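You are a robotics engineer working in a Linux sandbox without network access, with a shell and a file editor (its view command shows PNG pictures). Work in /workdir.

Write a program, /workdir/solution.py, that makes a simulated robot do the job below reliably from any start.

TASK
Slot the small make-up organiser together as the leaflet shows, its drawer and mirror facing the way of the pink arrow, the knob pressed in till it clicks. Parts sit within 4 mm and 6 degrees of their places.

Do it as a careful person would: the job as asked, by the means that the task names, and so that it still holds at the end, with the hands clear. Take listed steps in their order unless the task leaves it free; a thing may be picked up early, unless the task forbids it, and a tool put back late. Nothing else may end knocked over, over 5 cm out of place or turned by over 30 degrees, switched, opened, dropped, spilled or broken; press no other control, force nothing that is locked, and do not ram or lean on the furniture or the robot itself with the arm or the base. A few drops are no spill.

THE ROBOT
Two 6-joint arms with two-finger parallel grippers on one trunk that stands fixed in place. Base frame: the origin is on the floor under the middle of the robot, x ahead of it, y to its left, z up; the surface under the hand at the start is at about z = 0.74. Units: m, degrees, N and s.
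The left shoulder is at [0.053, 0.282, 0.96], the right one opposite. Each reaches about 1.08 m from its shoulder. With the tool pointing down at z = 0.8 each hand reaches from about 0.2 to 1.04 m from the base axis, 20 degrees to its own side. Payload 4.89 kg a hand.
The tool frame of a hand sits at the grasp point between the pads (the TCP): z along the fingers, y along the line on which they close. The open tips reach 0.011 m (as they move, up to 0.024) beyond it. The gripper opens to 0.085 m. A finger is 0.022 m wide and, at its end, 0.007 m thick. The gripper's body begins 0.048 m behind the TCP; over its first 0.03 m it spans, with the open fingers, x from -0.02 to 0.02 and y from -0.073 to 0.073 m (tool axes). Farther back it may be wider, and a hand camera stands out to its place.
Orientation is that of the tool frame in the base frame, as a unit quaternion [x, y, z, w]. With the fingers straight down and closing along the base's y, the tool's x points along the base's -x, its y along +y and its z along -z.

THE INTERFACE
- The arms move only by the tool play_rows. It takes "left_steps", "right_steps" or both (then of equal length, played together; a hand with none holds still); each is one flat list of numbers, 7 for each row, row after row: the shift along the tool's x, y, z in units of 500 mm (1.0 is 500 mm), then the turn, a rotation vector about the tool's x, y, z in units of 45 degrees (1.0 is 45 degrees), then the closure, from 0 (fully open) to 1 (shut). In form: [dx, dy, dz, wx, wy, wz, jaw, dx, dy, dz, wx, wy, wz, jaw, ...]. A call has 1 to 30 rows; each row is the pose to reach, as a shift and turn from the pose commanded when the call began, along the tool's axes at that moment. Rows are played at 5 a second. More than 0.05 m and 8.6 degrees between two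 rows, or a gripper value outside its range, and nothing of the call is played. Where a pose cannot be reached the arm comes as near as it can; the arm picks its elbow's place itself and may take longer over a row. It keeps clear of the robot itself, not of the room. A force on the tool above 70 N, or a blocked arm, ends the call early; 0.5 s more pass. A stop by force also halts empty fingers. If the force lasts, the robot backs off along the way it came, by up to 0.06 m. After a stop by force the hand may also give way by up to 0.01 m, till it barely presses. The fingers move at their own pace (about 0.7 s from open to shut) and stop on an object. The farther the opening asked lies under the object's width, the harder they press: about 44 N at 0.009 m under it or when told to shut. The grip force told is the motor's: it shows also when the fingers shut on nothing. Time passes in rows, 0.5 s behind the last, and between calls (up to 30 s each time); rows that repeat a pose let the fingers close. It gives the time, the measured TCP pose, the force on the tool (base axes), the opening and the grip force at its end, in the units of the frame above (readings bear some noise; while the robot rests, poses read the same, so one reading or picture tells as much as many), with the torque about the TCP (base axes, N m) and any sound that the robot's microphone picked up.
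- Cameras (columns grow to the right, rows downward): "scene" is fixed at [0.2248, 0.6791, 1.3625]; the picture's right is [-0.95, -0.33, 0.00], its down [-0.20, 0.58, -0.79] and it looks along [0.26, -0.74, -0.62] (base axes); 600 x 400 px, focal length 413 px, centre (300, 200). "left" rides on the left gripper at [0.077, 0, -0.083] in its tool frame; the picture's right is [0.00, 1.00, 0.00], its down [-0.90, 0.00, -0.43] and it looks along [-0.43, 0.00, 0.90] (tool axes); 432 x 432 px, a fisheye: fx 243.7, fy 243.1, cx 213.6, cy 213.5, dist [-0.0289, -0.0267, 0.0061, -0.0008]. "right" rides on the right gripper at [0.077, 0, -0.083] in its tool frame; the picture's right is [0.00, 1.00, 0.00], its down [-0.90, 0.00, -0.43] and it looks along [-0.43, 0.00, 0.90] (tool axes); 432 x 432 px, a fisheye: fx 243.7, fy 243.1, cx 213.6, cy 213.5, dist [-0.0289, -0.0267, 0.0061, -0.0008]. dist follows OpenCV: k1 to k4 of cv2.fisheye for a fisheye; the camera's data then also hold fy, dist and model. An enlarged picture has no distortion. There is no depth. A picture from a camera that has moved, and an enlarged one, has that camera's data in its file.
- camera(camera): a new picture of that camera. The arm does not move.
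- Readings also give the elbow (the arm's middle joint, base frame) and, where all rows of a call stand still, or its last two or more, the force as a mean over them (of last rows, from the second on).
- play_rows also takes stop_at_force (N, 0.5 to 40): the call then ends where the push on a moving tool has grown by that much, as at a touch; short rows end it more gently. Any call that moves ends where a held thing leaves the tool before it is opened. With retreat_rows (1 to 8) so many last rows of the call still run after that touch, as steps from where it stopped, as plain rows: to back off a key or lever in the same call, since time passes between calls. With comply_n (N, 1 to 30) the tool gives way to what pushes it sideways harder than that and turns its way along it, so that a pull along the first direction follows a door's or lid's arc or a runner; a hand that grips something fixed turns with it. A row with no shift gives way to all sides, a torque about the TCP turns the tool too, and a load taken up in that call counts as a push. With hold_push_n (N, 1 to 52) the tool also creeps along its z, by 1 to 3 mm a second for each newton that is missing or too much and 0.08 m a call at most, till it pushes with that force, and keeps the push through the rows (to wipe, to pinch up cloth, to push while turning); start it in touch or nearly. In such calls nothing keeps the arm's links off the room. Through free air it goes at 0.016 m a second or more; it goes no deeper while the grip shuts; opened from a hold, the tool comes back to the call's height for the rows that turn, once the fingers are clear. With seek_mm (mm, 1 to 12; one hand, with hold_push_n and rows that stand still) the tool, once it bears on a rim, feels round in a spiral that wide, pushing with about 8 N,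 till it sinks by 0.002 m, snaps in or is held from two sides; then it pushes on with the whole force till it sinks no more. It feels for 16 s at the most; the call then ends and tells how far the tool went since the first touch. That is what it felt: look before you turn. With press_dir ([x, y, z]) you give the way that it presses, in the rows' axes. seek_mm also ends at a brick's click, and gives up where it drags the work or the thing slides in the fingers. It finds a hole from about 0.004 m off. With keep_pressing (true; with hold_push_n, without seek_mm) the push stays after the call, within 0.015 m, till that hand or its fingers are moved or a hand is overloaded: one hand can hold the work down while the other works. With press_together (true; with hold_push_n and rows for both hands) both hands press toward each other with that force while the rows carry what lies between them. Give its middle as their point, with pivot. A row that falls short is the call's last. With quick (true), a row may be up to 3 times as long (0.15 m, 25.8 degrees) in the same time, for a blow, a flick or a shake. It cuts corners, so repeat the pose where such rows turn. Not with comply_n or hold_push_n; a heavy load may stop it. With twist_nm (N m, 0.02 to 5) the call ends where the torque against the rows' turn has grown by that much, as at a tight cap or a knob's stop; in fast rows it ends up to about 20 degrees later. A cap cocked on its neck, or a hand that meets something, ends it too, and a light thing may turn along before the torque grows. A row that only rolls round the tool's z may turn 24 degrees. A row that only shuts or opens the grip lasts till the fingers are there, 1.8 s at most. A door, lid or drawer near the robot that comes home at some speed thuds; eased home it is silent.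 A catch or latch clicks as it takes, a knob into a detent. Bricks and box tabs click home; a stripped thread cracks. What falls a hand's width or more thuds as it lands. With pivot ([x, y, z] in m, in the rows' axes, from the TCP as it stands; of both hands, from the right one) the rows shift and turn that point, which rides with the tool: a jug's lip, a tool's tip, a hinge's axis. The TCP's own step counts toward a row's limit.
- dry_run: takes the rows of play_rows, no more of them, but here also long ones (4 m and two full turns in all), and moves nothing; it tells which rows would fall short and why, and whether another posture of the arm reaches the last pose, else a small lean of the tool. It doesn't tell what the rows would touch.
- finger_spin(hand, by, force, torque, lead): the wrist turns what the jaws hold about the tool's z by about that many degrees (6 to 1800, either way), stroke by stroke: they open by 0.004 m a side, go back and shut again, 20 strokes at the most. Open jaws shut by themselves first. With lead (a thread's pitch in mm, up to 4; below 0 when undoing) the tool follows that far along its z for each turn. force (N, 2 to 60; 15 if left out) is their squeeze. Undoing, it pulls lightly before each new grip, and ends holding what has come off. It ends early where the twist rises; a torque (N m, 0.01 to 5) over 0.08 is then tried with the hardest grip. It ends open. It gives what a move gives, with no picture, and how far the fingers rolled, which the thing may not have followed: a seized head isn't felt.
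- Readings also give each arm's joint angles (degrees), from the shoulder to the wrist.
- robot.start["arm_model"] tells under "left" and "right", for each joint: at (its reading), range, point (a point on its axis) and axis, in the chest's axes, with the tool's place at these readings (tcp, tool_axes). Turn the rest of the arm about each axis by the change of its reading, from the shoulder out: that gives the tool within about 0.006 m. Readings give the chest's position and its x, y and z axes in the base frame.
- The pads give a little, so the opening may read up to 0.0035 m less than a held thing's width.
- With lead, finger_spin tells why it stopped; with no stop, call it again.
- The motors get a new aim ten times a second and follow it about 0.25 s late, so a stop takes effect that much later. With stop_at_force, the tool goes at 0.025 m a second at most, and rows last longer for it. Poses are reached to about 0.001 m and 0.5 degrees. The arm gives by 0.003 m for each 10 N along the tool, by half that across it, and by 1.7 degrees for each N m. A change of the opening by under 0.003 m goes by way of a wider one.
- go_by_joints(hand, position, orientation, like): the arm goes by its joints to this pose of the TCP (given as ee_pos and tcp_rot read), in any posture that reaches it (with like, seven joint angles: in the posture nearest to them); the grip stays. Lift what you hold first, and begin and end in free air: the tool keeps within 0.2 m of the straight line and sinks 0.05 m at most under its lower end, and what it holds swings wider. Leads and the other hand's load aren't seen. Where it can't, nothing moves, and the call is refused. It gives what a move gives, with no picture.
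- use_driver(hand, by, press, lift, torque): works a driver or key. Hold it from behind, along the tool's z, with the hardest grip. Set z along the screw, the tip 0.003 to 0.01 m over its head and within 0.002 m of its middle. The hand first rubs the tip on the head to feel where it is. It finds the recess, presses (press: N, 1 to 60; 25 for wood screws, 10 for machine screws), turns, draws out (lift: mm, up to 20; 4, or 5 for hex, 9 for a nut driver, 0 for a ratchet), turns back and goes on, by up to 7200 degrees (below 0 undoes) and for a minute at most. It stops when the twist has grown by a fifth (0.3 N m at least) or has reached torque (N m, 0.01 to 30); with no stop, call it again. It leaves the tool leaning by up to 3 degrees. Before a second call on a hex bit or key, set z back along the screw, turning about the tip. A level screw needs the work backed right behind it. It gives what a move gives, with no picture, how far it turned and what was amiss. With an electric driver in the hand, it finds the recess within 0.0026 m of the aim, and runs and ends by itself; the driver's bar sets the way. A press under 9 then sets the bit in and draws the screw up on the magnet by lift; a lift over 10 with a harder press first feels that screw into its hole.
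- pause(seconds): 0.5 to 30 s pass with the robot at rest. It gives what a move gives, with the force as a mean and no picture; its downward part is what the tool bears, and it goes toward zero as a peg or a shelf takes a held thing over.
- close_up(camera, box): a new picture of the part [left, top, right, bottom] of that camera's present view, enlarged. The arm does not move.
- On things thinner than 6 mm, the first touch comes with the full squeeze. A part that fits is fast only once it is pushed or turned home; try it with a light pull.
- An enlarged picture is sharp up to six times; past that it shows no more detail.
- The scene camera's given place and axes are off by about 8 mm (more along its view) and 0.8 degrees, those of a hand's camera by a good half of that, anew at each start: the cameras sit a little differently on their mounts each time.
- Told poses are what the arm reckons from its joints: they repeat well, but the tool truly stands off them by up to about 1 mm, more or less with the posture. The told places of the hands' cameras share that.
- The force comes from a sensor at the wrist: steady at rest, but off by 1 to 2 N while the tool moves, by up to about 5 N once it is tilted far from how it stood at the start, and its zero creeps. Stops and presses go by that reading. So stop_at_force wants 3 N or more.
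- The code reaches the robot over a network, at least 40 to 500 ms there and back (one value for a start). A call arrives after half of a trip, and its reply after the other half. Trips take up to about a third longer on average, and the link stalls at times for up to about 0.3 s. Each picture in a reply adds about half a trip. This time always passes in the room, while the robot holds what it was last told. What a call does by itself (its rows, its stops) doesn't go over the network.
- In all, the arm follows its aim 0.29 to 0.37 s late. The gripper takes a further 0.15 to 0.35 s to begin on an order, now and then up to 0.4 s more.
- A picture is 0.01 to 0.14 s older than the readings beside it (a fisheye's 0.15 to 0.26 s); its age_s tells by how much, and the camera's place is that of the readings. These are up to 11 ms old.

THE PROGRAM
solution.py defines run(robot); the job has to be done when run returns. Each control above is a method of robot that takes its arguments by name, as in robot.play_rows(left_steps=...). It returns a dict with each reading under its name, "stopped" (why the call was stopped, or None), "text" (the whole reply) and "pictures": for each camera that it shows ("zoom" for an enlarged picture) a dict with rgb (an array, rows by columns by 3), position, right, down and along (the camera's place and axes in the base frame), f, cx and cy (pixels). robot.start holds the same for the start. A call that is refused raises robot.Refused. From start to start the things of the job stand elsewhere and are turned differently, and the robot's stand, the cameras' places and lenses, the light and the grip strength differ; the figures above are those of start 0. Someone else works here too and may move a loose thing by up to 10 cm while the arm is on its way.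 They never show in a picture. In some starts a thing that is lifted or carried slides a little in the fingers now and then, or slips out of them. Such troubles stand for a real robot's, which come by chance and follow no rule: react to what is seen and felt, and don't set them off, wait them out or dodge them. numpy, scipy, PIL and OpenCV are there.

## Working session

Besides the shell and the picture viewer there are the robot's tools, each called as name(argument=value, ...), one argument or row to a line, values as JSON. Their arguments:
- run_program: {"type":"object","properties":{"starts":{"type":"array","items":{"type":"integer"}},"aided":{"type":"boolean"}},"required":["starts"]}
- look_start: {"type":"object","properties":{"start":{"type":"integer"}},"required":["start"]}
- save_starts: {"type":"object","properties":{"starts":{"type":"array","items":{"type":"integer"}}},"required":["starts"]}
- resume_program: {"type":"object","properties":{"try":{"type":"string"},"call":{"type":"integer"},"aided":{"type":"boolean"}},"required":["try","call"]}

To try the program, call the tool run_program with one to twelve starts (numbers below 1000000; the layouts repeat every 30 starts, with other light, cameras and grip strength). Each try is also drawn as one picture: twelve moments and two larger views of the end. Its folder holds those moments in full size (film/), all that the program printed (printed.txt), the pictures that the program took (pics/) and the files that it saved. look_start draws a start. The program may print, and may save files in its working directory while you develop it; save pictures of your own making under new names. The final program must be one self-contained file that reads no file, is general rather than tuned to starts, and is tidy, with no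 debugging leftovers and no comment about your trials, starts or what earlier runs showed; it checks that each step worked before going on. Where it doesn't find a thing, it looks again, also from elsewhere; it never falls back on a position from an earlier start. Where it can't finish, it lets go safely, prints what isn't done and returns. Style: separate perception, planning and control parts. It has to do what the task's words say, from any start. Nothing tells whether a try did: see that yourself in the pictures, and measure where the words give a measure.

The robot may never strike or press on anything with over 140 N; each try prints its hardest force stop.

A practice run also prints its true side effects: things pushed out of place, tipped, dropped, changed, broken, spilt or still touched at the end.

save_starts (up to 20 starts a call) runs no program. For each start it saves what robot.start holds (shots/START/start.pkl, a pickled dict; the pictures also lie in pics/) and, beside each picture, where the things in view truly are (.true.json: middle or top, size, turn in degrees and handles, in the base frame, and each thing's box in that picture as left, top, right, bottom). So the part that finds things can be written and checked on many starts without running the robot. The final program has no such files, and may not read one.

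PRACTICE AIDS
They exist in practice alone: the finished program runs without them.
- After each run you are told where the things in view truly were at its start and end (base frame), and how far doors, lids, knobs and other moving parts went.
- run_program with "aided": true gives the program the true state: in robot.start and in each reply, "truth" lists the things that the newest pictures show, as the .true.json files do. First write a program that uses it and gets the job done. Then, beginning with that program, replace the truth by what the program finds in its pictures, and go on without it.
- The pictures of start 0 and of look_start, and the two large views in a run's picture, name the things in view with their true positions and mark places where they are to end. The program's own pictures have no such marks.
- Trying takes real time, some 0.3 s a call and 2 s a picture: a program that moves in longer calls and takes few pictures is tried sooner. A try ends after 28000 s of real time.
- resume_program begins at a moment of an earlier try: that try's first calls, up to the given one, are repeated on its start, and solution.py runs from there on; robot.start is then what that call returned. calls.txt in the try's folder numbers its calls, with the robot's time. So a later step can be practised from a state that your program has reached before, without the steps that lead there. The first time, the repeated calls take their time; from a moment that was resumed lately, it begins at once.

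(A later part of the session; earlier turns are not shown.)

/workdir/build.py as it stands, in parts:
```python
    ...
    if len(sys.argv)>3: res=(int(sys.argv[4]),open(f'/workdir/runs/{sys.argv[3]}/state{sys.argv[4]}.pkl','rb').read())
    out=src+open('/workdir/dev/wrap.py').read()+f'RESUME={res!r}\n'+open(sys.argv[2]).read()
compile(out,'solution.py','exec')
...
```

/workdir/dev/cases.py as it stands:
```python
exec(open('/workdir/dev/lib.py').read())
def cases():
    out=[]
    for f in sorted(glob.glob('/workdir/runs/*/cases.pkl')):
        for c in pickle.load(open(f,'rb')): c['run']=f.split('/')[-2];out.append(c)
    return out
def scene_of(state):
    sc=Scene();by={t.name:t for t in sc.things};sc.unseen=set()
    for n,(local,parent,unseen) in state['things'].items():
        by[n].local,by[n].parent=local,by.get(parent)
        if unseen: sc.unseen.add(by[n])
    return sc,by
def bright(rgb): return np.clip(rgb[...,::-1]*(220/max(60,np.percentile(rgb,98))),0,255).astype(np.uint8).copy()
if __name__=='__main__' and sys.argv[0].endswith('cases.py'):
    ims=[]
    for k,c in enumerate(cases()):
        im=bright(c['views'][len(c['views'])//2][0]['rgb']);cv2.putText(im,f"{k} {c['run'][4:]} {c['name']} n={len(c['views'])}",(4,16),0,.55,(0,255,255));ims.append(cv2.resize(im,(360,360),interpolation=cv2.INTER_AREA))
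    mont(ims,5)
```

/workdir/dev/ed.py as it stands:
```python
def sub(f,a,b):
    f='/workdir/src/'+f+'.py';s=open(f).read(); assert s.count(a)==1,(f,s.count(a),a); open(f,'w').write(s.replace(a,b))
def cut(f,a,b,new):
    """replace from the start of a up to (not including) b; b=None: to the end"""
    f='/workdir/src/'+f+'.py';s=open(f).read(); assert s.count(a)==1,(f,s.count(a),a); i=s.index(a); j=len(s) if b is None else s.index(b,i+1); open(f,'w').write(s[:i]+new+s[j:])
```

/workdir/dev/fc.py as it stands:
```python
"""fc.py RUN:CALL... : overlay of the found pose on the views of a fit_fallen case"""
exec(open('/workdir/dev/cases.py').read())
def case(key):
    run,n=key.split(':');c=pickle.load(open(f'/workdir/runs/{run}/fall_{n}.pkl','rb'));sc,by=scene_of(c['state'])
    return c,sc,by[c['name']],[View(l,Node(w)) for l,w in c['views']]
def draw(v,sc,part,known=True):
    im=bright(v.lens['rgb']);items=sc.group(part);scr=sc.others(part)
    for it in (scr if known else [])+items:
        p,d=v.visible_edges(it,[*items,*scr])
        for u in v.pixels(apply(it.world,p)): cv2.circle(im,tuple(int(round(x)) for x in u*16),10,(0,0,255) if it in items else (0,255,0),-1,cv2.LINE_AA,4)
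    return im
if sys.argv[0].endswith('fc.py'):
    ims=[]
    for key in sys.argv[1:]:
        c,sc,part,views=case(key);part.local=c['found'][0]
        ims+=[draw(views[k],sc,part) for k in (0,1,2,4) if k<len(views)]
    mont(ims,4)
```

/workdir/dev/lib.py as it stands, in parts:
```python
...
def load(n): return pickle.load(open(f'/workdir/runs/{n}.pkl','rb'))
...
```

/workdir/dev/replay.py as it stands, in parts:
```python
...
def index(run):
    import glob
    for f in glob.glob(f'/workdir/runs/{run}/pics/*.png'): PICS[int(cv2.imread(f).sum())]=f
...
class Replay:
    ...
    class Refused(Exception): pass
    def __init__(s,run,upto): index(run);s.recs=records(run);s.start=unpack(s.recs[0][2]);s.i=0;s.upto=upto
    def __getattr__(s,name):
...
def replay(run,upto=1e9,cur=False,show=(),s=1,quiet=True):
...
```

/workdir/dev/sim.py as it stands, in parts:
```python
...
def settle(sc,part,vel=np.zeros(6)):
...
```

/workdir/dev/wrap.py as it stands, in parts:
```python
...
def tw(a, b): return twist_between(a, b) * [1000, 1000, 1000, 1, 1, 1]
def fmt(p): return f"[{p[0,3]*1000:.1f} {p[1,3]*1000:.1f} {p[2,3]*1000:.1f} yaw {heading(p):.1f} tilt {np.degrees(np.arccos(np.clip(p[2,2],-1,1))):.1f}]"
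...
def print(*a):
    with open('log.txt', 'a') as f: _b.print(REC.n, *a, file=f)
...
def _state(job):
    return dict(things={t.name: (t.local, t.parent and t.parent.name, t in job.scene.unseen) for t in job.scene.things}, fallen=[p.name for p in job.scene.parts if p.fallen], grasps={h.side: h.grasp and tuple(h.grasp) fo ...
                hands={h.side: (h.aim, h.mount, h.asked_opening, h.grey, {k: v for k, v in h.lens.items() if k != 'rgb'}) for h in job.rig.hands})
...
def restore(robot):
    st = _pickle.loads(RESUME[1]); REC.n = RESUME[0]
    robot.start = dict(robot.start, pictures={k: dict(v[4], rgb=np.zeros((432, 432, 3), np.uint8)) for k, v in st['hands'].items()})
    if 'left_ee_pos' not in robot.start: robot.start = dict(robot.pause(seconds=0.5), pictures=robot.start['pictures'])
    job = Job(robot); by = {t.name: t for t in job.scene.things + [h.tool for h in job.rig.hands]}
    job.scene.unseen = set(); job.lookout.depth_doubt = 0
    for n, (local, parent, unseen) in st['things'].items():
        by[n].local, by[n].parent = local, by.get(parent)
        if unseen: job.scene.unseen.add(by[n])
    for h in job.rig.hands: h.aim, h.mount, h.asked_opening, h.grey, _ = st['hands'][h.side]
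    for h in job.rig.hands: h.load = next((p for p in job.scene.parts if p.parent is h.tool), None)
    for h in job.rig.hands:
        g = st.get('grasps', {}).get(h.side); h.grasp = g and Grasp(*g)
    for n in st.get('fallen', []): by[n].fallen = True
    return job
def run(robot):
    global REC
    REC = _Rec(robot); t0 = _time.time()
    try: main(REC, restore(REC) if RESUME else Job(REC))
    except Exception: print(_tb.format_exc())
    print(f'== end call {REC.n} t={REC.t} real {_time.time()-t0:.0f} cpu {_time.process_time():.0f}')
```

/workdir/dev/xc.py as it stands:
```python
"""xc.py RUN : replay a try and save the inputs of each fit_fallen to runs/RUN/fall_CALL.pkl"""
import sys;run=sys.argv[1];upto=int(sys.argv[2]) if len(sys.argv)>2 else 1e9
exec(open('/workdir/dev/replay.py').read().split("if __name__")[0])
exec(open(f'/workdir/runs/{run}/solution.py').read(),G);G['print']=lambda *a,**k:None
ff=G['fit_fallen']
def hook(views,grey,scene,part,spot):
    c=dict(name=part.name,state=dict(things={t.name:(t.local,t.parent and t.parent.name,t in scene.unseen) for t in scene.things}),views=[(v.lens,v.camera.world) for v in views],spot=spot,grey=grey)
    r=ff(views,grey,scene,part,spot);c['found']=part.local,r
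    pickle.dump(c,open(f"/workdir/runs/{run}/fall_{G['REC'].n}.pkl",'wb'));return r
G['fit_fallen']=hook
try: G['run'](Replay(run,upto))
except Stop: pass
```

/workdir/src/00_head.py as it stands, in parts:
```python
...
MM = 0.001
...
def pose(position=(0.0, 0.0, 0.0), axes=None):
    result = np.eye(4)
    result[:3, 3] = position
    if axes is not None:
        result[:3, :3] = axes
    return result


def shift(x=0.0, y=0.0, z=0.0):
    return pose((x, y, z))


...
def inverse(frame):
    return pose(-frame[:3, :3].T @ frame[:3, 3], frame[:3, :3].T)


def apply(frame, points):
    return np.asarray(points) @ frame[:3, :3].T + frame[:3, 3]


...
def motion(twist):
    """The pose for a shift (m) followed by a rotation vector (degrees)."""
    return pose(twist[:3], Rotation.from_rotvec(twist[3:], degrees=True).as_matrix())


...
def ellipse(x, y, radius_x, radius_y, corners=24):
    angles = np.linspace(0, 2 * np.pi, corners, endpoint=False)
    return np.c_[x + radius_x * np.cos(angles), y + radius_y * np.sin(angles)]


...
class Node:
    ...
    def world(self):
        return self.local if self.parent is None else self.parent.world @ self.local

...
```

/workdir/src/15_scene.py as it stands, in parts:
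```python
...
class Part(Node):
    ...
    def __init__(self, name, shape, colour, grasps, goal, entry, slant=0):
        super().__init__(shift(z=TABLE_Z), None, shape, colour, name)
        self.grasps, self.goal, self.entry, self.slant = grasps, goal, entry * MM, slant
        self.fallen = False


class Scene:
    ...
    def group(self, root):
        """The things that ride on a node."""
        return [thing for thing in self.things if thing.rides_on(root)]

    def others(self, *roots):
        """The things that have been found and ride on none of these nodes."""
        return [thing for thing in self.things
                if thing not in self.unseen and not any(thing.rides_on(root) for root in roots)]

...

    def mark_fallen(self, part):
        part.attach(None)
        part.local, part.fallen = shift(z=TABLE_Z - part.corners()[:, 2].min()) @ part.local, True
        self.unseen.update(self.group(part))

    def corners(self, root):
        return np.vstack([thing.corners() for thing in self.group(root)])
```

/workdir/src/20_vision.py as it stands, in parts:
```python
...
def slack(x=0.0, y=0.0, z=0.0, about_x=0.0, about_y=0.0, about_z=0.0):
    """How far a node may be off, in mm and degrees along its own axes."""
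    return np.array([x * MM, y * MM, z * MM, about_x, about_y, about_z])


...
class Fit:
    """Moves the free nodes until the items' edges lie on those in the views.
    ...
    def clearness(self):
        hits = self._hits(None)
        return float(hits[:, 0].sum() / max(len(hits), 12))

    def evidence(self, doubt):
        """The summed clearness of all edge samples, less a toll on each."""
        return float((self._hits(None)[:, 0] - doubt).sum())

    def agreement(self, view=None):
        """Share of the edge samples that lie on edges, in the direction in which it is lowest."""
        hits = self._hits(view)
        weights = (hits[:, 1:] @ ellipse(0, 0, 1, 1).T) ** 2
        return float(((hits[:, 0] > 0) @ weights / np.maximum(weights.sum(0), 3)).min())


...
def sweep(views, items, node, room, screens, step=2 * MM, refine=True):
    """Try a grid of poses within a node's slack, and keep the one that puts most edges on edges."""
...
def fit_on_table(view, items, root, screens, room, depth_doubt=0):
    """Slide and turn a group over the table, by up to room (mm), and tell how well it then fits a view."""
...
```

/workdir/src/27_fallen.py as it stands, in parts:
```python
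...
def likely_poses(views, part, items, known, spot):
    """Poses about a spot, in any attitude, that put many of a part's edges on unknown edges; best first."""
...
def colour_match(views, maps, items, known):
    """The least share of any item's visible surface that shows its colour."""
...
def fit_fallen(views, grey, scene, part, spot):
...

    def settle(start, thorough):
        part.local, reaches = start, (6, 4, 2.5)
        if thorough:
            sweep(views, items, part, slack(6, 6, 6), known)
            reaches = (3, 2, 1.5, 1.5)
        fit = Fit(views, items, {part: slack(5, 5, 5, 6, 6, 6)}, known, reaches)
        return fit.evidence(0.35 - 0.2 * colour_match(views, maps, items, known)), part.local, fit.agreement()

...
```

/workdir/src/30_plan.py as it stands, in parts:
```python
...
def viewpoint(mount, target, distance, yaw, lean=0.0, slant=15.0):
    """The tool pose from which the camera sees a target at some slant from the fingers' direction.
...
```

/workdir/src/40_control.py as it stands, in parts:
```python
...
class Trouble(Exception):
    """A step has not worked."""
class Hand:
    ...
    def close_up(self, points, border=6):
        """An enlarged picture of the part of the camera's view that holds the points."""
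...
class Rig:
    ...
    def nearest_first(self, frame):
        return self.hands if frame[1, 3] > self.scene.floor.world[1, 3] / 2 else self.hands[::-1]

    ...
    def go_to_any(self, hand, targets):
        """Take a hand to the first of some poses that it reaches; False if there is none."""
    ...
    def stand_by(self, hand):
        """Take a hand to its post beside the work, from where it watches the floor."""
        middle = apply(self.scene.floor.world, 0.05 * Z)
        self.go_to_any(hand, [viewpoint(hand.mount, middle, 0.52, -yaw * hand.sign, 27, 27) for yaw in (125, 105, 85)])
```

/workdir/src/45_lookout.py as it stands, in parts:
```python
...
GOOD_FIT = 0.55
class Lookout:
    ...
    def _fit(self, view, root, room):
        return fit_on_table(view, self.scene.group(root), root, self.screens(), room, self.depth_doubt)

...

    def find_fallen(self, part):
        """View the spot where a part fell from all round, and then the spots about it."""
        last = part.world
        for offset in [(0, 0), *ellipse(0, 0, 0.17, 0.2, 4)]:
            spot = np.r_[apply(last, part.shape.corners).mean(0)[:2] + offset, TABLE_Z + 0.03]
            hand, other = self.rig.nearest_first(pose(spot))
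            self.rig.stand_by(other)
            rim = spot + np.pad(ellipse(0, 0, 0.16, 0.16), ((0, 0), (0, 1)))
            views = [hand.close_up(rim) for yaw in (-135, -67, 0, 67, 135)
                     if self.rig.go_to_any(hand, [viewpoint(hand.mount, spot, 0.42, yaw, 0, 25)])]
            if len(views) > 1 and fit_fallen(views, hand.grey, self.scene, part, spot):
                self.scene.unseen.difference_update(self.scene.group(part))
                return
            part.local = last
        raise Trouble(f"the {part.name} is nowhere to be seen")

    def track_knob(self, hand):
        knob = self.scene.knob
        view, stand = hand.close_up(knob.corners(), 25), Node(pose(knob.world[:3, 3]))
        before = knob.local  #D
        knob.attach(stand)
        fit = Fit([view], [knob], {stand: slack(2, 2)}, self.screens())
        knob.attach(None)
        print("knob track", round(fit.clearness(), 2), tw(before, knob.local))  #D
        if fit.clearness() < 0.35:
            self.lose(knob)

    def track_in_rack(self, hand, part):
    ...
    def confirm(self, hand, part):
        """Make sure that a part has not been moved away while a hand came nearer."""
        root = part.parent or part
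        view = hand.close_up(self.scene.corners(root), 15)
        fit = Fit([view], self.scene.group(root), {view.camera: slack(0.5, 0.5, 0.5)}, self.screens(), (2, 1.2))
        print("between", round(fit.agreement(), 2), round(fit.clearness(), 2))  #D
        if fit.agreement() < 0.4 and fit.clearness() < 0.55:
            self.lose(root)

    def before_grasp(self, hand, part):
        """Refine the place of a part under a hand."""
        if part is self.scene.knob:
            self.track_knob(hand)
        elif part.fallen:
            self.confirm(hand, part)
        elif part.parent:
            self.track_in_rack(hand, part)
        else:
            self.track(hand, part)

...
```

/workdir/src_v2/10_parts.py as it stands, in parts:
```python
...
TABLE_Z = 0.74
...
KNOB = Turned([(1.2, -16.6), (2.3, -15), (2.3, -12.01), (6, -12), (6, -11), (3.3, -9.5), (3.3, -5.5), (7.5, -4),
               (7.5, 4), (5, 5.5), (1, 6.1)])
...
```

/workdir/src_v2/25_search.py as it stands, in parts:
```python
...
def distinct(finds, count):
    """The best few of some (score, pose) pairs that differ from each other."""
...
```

View /workdir/pics/m.png

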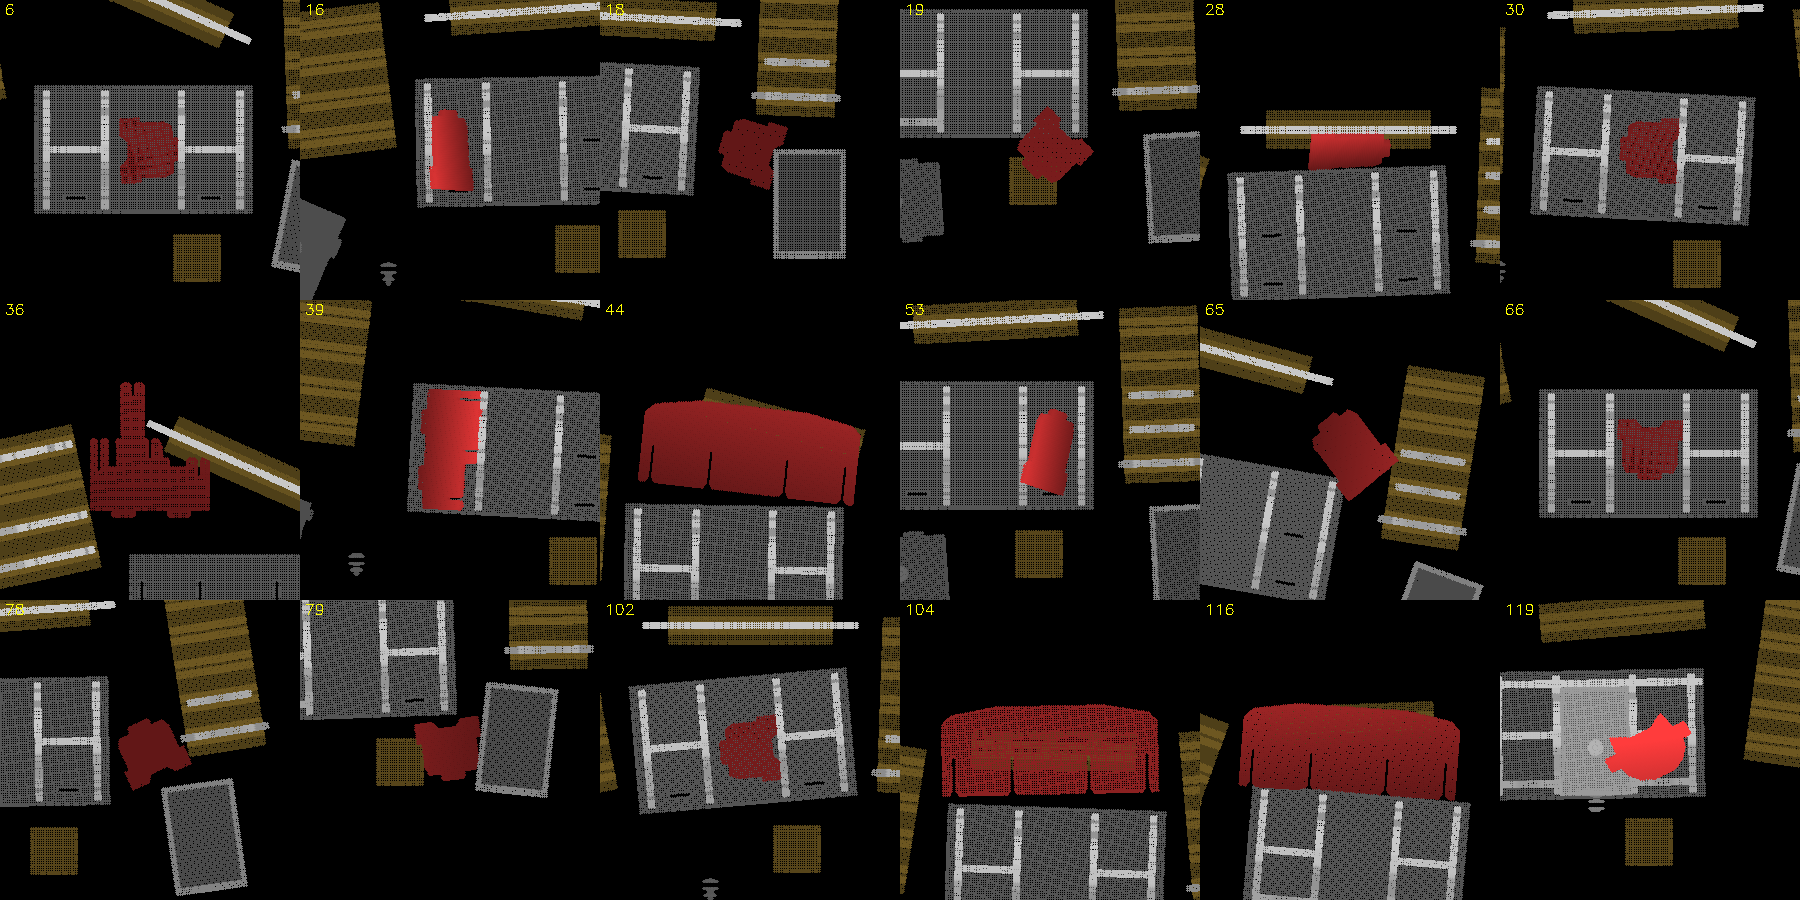

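```bash
cd /workdir && python3 - <<'E'
exec(open('dev/ed.py').read())
cut('27_fallen','    def settle(start, thorough):',None,'''    def settle(start, thorough=True):
        part.local, reaches = start, (7, 4, 2.5)
        if thorough:
            sweep(views, items, part, slack(6, 6, 6), known)
            reaches = (4, 2.5, 1.5, 1.5)
        fit = Fit(views, items, {part: slack(5, 5, 5, 6, 6, 6)}, known, reaches)
        colour = colour_match(views, maps, items, known)
        return fit.evidence(0.35 - 0.2 * colour), part.local, fit.agreement() > 0.5 and colour > 0.2

    def best(trials):
        return max(trials, key=lambda trial: trial[0])

    obvious = [part.fallen, scene.floor.world @ part.goal]
    starts = likely_poses(views, part, [item for item in items if item.shape is not KNOB], known, spot)
    rough = distinct([settle(start, False)[:2] for start in obvious + [start for _, start in starts]], 3)
    found = best([settle(start @ flip) for _, start in rough for flip in flips] + [settle(start) for start in obvious])
    history = [round(found[0])]  #D
    for jolt in np.random.default_rng(0).normal(size=(20, 6)) * slack(3, 3, 3, 4, 4, 4):
        found = best([found, settle(found[1] @ middle @ motion(jolt) @ inverse(middle))])
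        history += [round(found[0])] * (round(found[0]) > history[-1] + 10)  #D
    evidence, part.local, plausible = found
    print("fallen", history, plausible, round(Fit(views, items, {part: slack()}, known, (1.5,)).agreement(), 2), round(colour_match(views, maps, items, known), 2), fmt(part.world))  #D
    return plausible and evidence > 25 * len(views)
''')
sub('15_scene','''        self.fallen = False
''','''        self.fallen = None
''')
sub('15_scene','''        part.local, part.fallen = shift(z=TABLE_Z - part.corners()[:, 2].min()) @ part.local, True
''','''        part.local = part.fallen = shift(z=TABLE_Z + 6 * MM - part.corners()[:, 2].min()) @ part.local
''')
sub('15_scene','''    def mark_fallen(self, part):
''','''    def mark_fallen(self, part):
        """Note the pose straight under a part as the likeliest one for it."""
''')
cut('45_lookout','    def find_fallen(','    def track_knob(','''    def find_fallen(self, part):
        """View the spot where a part fell from all round, and then the spots about it."""
        middle = apply(part.fallen, part.shape.corners).mean(0)
        for offset in [(0, 0), *ellipse(0, 0, 0.15, 0.2, 4)]:
            spot = np.r_[np.clip(middle[:2] + offset, (0.3, -0.4), (0.62, 0.4)), TABLE_Z + 0.03]
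            hand, other = self.rig.nearest_first(pose(spot))
            self.rig.stand_by(other)
            rim = spot + np.pad(ellipse(0, 0, 0.16, 0.16), ((0, 0), (0, 1)))
            views = [hand.close_up(rim) for yaw in (-135, -67, 0, 67, 135)
                     if self.rig.go_to_any(hand, [viewpoint(hand.mount, spot, 0.42, yaw, 0, 25)])]
            if len(views) > 1:
                self.track_knocked(views[len(views) // 2], spot)
                if fit_fallen(views, hand.grey, self.scene, part, spot):
                    return self.scene.unseen.difference_update(self.scene.group(part))
            part.local = part.fallen
        raise Trouble(f"the {part.name} is nowhere to be seen")

    def track_knocked(self, view, spot):
        """Look again at the things near a spot, which a fall may have shifted."""
        for thing in self.scene.others():
            if thing.parent is None and np.linalg.norm(thing.world[:2, 3] - spot[:2]) < 0.2:
                before = thing.local
                if self._fit(view, thing, 15) < GOOD_FIT:
                    thing.local = before
                print("knocked", thing.name, tw(before, thing.local)[[0, 1, 5]])  #D

''')
sub('45_lookout','        elif part.fallen:\n','        elif part.fallen is not None:\n')
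sub('45_lookout','''        print("between", round(fit.agreement(), 2), round(fit.clearness(), 2))  #D
        if fit.agreement() < 0.4 and fit.clearness() < 0.55:
''','''        print("between", round(fit.agreement(), 2), round(fit.clearness(), 2), round(fit.evidence(0.5)))  #D
        if fit.agreement() < 0.4 and fit.evidence(0.5) < -4:
''')
s=open('/workdir/dev/wrap.py').read()
s=s.replace("fallen=[p.name for p in job.scene.parts if p.fallen]","fallen={p.name: p.fallen for p in job.scene.parts}")
s=s.replace("for n in st.get('fallen', []): by[n].fallen = True","for n in st.get('fallen', []): by[n].fallen = st['fallen'][n] if isinstance(st['fallen'], dict) else by[n].world")
s=s.replace("def run(robot):",'''_ff = fit_fallen
def fit_fallen(views, grey, scene, part, spot):
    c = dict(name=part.name, state=dict(things={t.name: (t.local, t.parent and t.parent.name, t in scene.unseen) for t in scene.things}), views=[(v.lens, v.camera.world) for v in views], spot=spot, grey=grey, fallen=part.fallen)
    if getattr(REC._r, 'replay', 0) == 1 and _os.path.exists(f'/workdir/runs/{REC._r.run}/fall_{REC.n}.pkl'):
        part.local, r = _pickle.load(open(f'/workdir/runs/{REC._r.run}/fall_{REC.n}.pkl', 'rb'))['found']; return r
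    r = _ff(views, grey, scene, part, spot); c['found'] = part.local, r
    _pickle.dump(c, open(f'fall_{REC.n}.pkl', 'wb')); return r
def run(robot):''')
open('/workdir/dev/wrap.py','w').write(s)
s=open('/workdir/dev/replay.py').read().replace("index(run);s.recs","index(run);s.run=run;s.recs");open('/workdir/dev/replay.py','w').write(s)
E
grep -h " between 0.[0-4]" runs/01[3567]*/log.txt | sort | uniq | tr '\n' ';'
cat > dev/f4.py <<'E'
import sys;args=sys.argv[1:];sys.argv=['x']
exec(open('/workdir/dev/fc.py').read())
for key in args:
    c,sc,part,views=case(key);part.fallen=c.get('fallen',shift(z=.006)@part.local);t=time.time();print(key,end=' ')
    for thing in sc.others():
        if thing.parent is None and np.linalg.norm(thing.world[:2,3]-c['spot'][:2])<.2:
            b=thing.local;a=fit_on_table(views[len(views)//2],sc.group(thing),thing,sc.others(),15);print(thing.name[:6],round(a,2),tw(b,thing.local)[[0,1,5]].round(1),end=';')
            if a<.55: thing.local=b
    print()
    r=fit_fallen(views,c['grey'],sc,part,c['spot']);print('   ',r,'%.0fs'%(time.time()-t),flush=True)
E
export OMP_NUM_THREADS=1; pkill -f xc.py; (python3 dev/f4.py 017_start5:{183,231,247,199,334} 017_start6:168 > /tmp/c.txt 2>&1 & python3 dev/f4.py 017_start3:{114,186,248,333} 017_start7:{176,233} > /tmp/d.txt 2>&1; wait); cat /tmp/c.txt /tmp/d.txt
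```

```text
118 between 0.47 0.36;121 between 0.41 0.37;185 between 0.3 0.16;190 between 0.4 0.34;193 between 0.4 0.35;253 between 0.0 0.32;473 between 0.0 0.0;497 between 0.0 0.0;521 between 0.0 0.0;545 between 0.0 0.0;569 between 0.0 0.0;62 between 0.28 0.1;017_start5:183 cover 0.91 [ 0.8  0.3 -0. ];wide r 0.69 [-8.7  0.3  0.1];
fallen [487] True 0.8 0.36 [460.5 227.2 755.0 yaw -78.0 tilt 0.6]
    True 64s
017_start5:231 cover 0.87 [-0.2  1.2  0. ];
fallen [272, 285] True 0.67 0.45 [460.8 228.1 755.0 yaw -77.7 tilt 1.6]
    True 61s
017_start5:247 floor 0.73 [-0.3 -0.5  0.1];knob 0.41 [-0. -0. -0.];long r 0.94 [-0.2 -2.  -0.4];
fallen [183, 208] True 0.78 0.23 [458.5 227.5 754.7 yaw -78.6 tilt 0.6]
    True 60s
017_start5:199 wide r 0.6 [-8.3 -0.  -0.1];
fallen [302] True 0.77 0.23 [460.3 226.3 755.3 yaw -78.2 tilt 0.3]
    True 60s
017_start5:334 narrow 0.92 [0.1 0.4 0. ];long r 0.74 [-0.3 -0.3 -0. ];
fallen [118] False 0.49 0.57 [655.2 -77.0 815.1 yaw -158.2 tilt 83.8]
    False 62s
017_start6:168 floor 0.7 [ 0.4 -0.  -0. ];knob h 0.87 [-0.4 -0.8 -0. ];knob 0.58 [-0.  -0.4  0. ];wide r 0.49 [-0.   0.8  0.3];long r 0.89 [ 1.5 -0.4 -0.3];
fallen [619] True 0.76 0.53 [464.6 75.1 760.2 yaw 32.3 tilt 80.4]
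    True 64s
017_start3:114 floor 0.83 [-0.1 -0.4  0.1];cover 0.85 [ 1.   0.1 -0.1];wide r 0.84 [-0.5  0.2 -0. ];long r 0.34 [-0.7 -1.9  0.6];
fallen [391, 957, 968] True 0.85 0.74 [520.8 77.7 796.8 yaw -175.6 tilt 90.0]
    True 64s
017_start3:186 wide r 0.8 [ 0.6 -0.7 -0.1];
fallen [775] True 0.81 0.44 [580.5 201.5 753.7 yaw -96.3 tilt 0.0]
    True 63s
017_start3:248 floor 0.73 [ 0.2  0.4 -0.4];knob h 0.65 [-1.7 -1.8 -0.2];knob 0.56 [-0.   1.4 -0. ];narrow 0.81 [ 1.4 -1.9  0.1];long r 0.79 [-1.6  0.  -1.6];
fallen [349, 361] True 0.65 0.4 [415.8 -0.4 759.4 yaw -26.9 tilt 0.5]
    True 63s
017_start3:333 floor 0.44 [-14.7  -1.7 -10.2];knob h 1.0 [-1.5 -1.2  0.1];knob 0.6 [-0.   0.1  0. ];narrow 0.81 [ 1.  -2.3  0. ];long r 0.84 [-1.4  0.8 -1.8];
fallen [409, 433] True 0.62 0.67 [415.7 -30.5 755.4 yaw -7.1 tilt 70.9]
    True 63s
017_start7:176 knob 0.57 [ 0.   1.6 -0. ];cover 0.88 [ 0.3 -0.3  0. ];wide r 0.92 [ 0.2  1.  -0. ];
fallen [476, 501] True 0.67 0.74 [530.7 4.8 803.1 yaw -168.2 tilt 90.0]
    True 62s
017_start7:233 floor 0.65 [ 0.7 -0.4 -0.2];wide r 0.76 [ 0.1  1.3 -0.2];long r 0.56 [-1.7  0.2 -0.4];
fallen [613] True 0.86 0.67 [532.8 5.1 803.2 yaw -170.8 tilt 89.9]
    True 62s
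```

```bash
cd /workdir && wc -l src/*.py && cat dev/e4.py && cat build.py && cat dev/wrap.py
```

```text
   290 src/00_head.py
   104 src/10_parts.py
   105 src/15_scene.py
   289 src/20_vision.py
   113 src/25_search.py
    63 src/26_knob.py
    96 src/27_fallen.py
    17 src/28_calibrate.py
   226 src/30_plan.py
    84 src/32_regrasp.py
   189 src/40_control.py
   238 src/45_lookout.py
   309 src/50_job.py
  2123 total
def main(robot, job):
    sc,L,R=job.scene,job.lookout,job.rig
    try:
        if not RESUME: job.assemble()
        for part in sc.parts:
            if part.parent is sc.floor: continue
            checkpoint(job,'next: '+part.name);job.attempt(job.add,part)
    except Trouble as t: print('Gave up:',t)
    job.withdraw();checkpoint(job,'end')
    for h in R.hands: h.close_up(sc.corners(sc.floor))
#!/usr/bin/env python3
"""build.py final | build.py dev MAIN.py [RUN CALL]"""
import sys,glob,re
src=''.join(open(f).read() for f in sorted(glob.glob('/workdir/src/*.py')))
if sys.argv[1]=='final':
    out=''.join(l for l in src.splitlines(True) if not l.rstrip().endswith('#D'))
else:
    res=None
    if len(sys.argv)>3: res=(int(sys.argv[4]),open(f'/workdir/runs/{sys.argv[3]}/state{sys.argv[4]}.pkl','rb').read())
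    out=src+open('/workdir/dev/wrap.py').read()+f'RESUME={res!r}\n'+open(sys.argv[2]).read()
compile(out,'solution.py','exec')
open('/workdir/solution.py','w').write(out);print(len(out.splitlines()),'lines')


# ---------------- development wrapper ----------------
import pickle as _pickle, os as _os, traceback as _tb, time as _time
np.set_printoptions(precision=2, suppress=True, linewidth=220)
def tw(a, b): return twist_between(a, b) * [1000, 1000, 1000, 1, 1, 1]
def fmt(p): return f"[{p[0,3]*1000:.1f} {p[1,3]*1000:.1f} {p[2,3]*1000:.1f} yaw {heading(p):.1f} tilt {np.degrees(np.arccos(np.clip(p[2,2],-1,1))):.1f}]"
import builtins as _b
def print(*a):
    with open('log.txt', 'a') as f: _b.print(REC.n, *a, file=f)
def _pack(r):
    r = dict(r)
    if r.get('pictures'): r['pictures'] = {k: {**p, 'rgb': int(p['rgb'].sum())} for k, p in r['pictures'].items()}
    return r
class _Rec:
    def __init__(s, robot):
        s._r = robot; s.start = robot.start; s.Refused = robot.Refused; s.n = 0; s.t = robot.start.get('t', 0)
        s._dump('start', {}, robot.start)
    def _dump(s, name, kw, r):
        if not getattr(s._r, 'replay', 0) == 1:
            with open('rec.pkl', 'ab') as f: _pickle.dump((name, kw, _pack(r)), f)
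    def __getattr__(s, name):
        def call(**kw):
            s.n += 1
            try: r = getattr(s._r, name)(**kw)
            except s.Refused as e:
                s._dump(name, kw, {'refused': str(e)}); print('  REFUSED', name, e); raise
            s._dump(name, kw, r); s.t = r.get('t', s.t)
            for l in r['text'].splitlines():
                if name != 'dry_run' and any(w in l for w in ('sound', 'heard', 'reach', 'left the', 'slid', 'slip', 'blocked')) or l.startswith('stopped') and 'as was asked' not in l: print(f'  ! t={s.t}', l[:300])
            return r
        return call
def _state(job):
    return dict(things={t.name: (t.local, t.parent and t.parent.name, t in job.scene.unseen) for t in job.scene.things}, fallen={p.name: p.fallen for p in job.scene.parts}, grasps={h.side: h.grasp and tuple(h.grasp) for h in job.rig.hands},
                hands={h.side: (h.aim, h.mount, h.asked_opening, h.grey, {k: v for k, v in h.lens.items() if k != 'rgb'}) for h in job.rig.hands})
def checkpoint(job, label=''):
    print(f'== checkpoint call {REC.n} t={REC.t} {label}')
    if not getattr(REC._r, 'replay', 0) == 1: _pickle.dump(_state(job), open(f'state{REC.n}.pkl', 'wb'))
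def restore(robot):
    st = _pickle.loads(RESUME[1]); REC.n = RESUME[0]
    robot.start = dict(robot.start, pictures={k: dict(v[4], rgb=np.zeros((432, 432, 3), np.uint8)) for k, v in st['hands'].items()})
    if 'left_ee_pos' not in robot.start: robot.start = dict(robot.pause(seconds=0.5), pictures=robot.start['pictures'])
    job = Job(robot); by = {t.name: t for t in job.scene.things + [h.tool for h in job.rig.hands]}
    job.scene.unseen = set(); job.lookout.depth_doubt = 0
    for n, (local, parent, unseen) in st['things'].items():
        by[n].local, by[n].parent = local, by.get(parent)
        if unseen: job.scene.unseen.add(by[n])
    for h in job.rig.hands: h.aim, h.mount, h.asked_opening, h.grey, _ = st['hands'][h.side]
    for h in job.rig.hands: h.load = next((p for p in job.scene.parts if p.parent is h.tool), None)
    for h in job.rig.hands:
        g = st.get('grasps', {}).get(h.side); h.grasp = g and Grasp(*g)
    for n in st.get('fallen', []): by[n].fallen = st['fallen'][n] if isinstance(st['fallen'], dict) else by[n].world
    return job
_ff = fit_fallen
def fit_fallen(views, grey, scene, part, spot):
    c = dict(name=part.name, state=dict(things={t.name: (t.local, t.parent and t.parent.name, t in scene.unseen) for t in scene.things}), views=[(v.lens, v.camera.world) for v in views], spot=spot, grey=grey, fallen=part.fallen)
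    if getattr(REC._r, 'replay', 0) == 1 and _os.path.exists(f'/workdir/runs/{REC._r.run}/fall_{REC.n}.pkl'):
        part.local, r = _pickle.load(open(f'/workdir/runs/{REC._r.run}/fall_{REC.n}.pkl', 'rb'))['found']; return r
    r = _ff(views, grey, scene, part, spot); c['found'] = part.local, r
    _pickle.dump(c, open(f'fall_{REC.n}.pkl', 'wb')); return r
def run(robot):
    global REC
    REC = _Rec(robot); t0 = _time.time()
    try: main(REC, restore(REC) if RESUME else Job(REC))
    except Exception: print(_tb.format_exc())
    print(f'== end call {REC.n} t={REC.t} real {_time.time()-t0:.0f} cpu {_time.process_time():.0f}')
```

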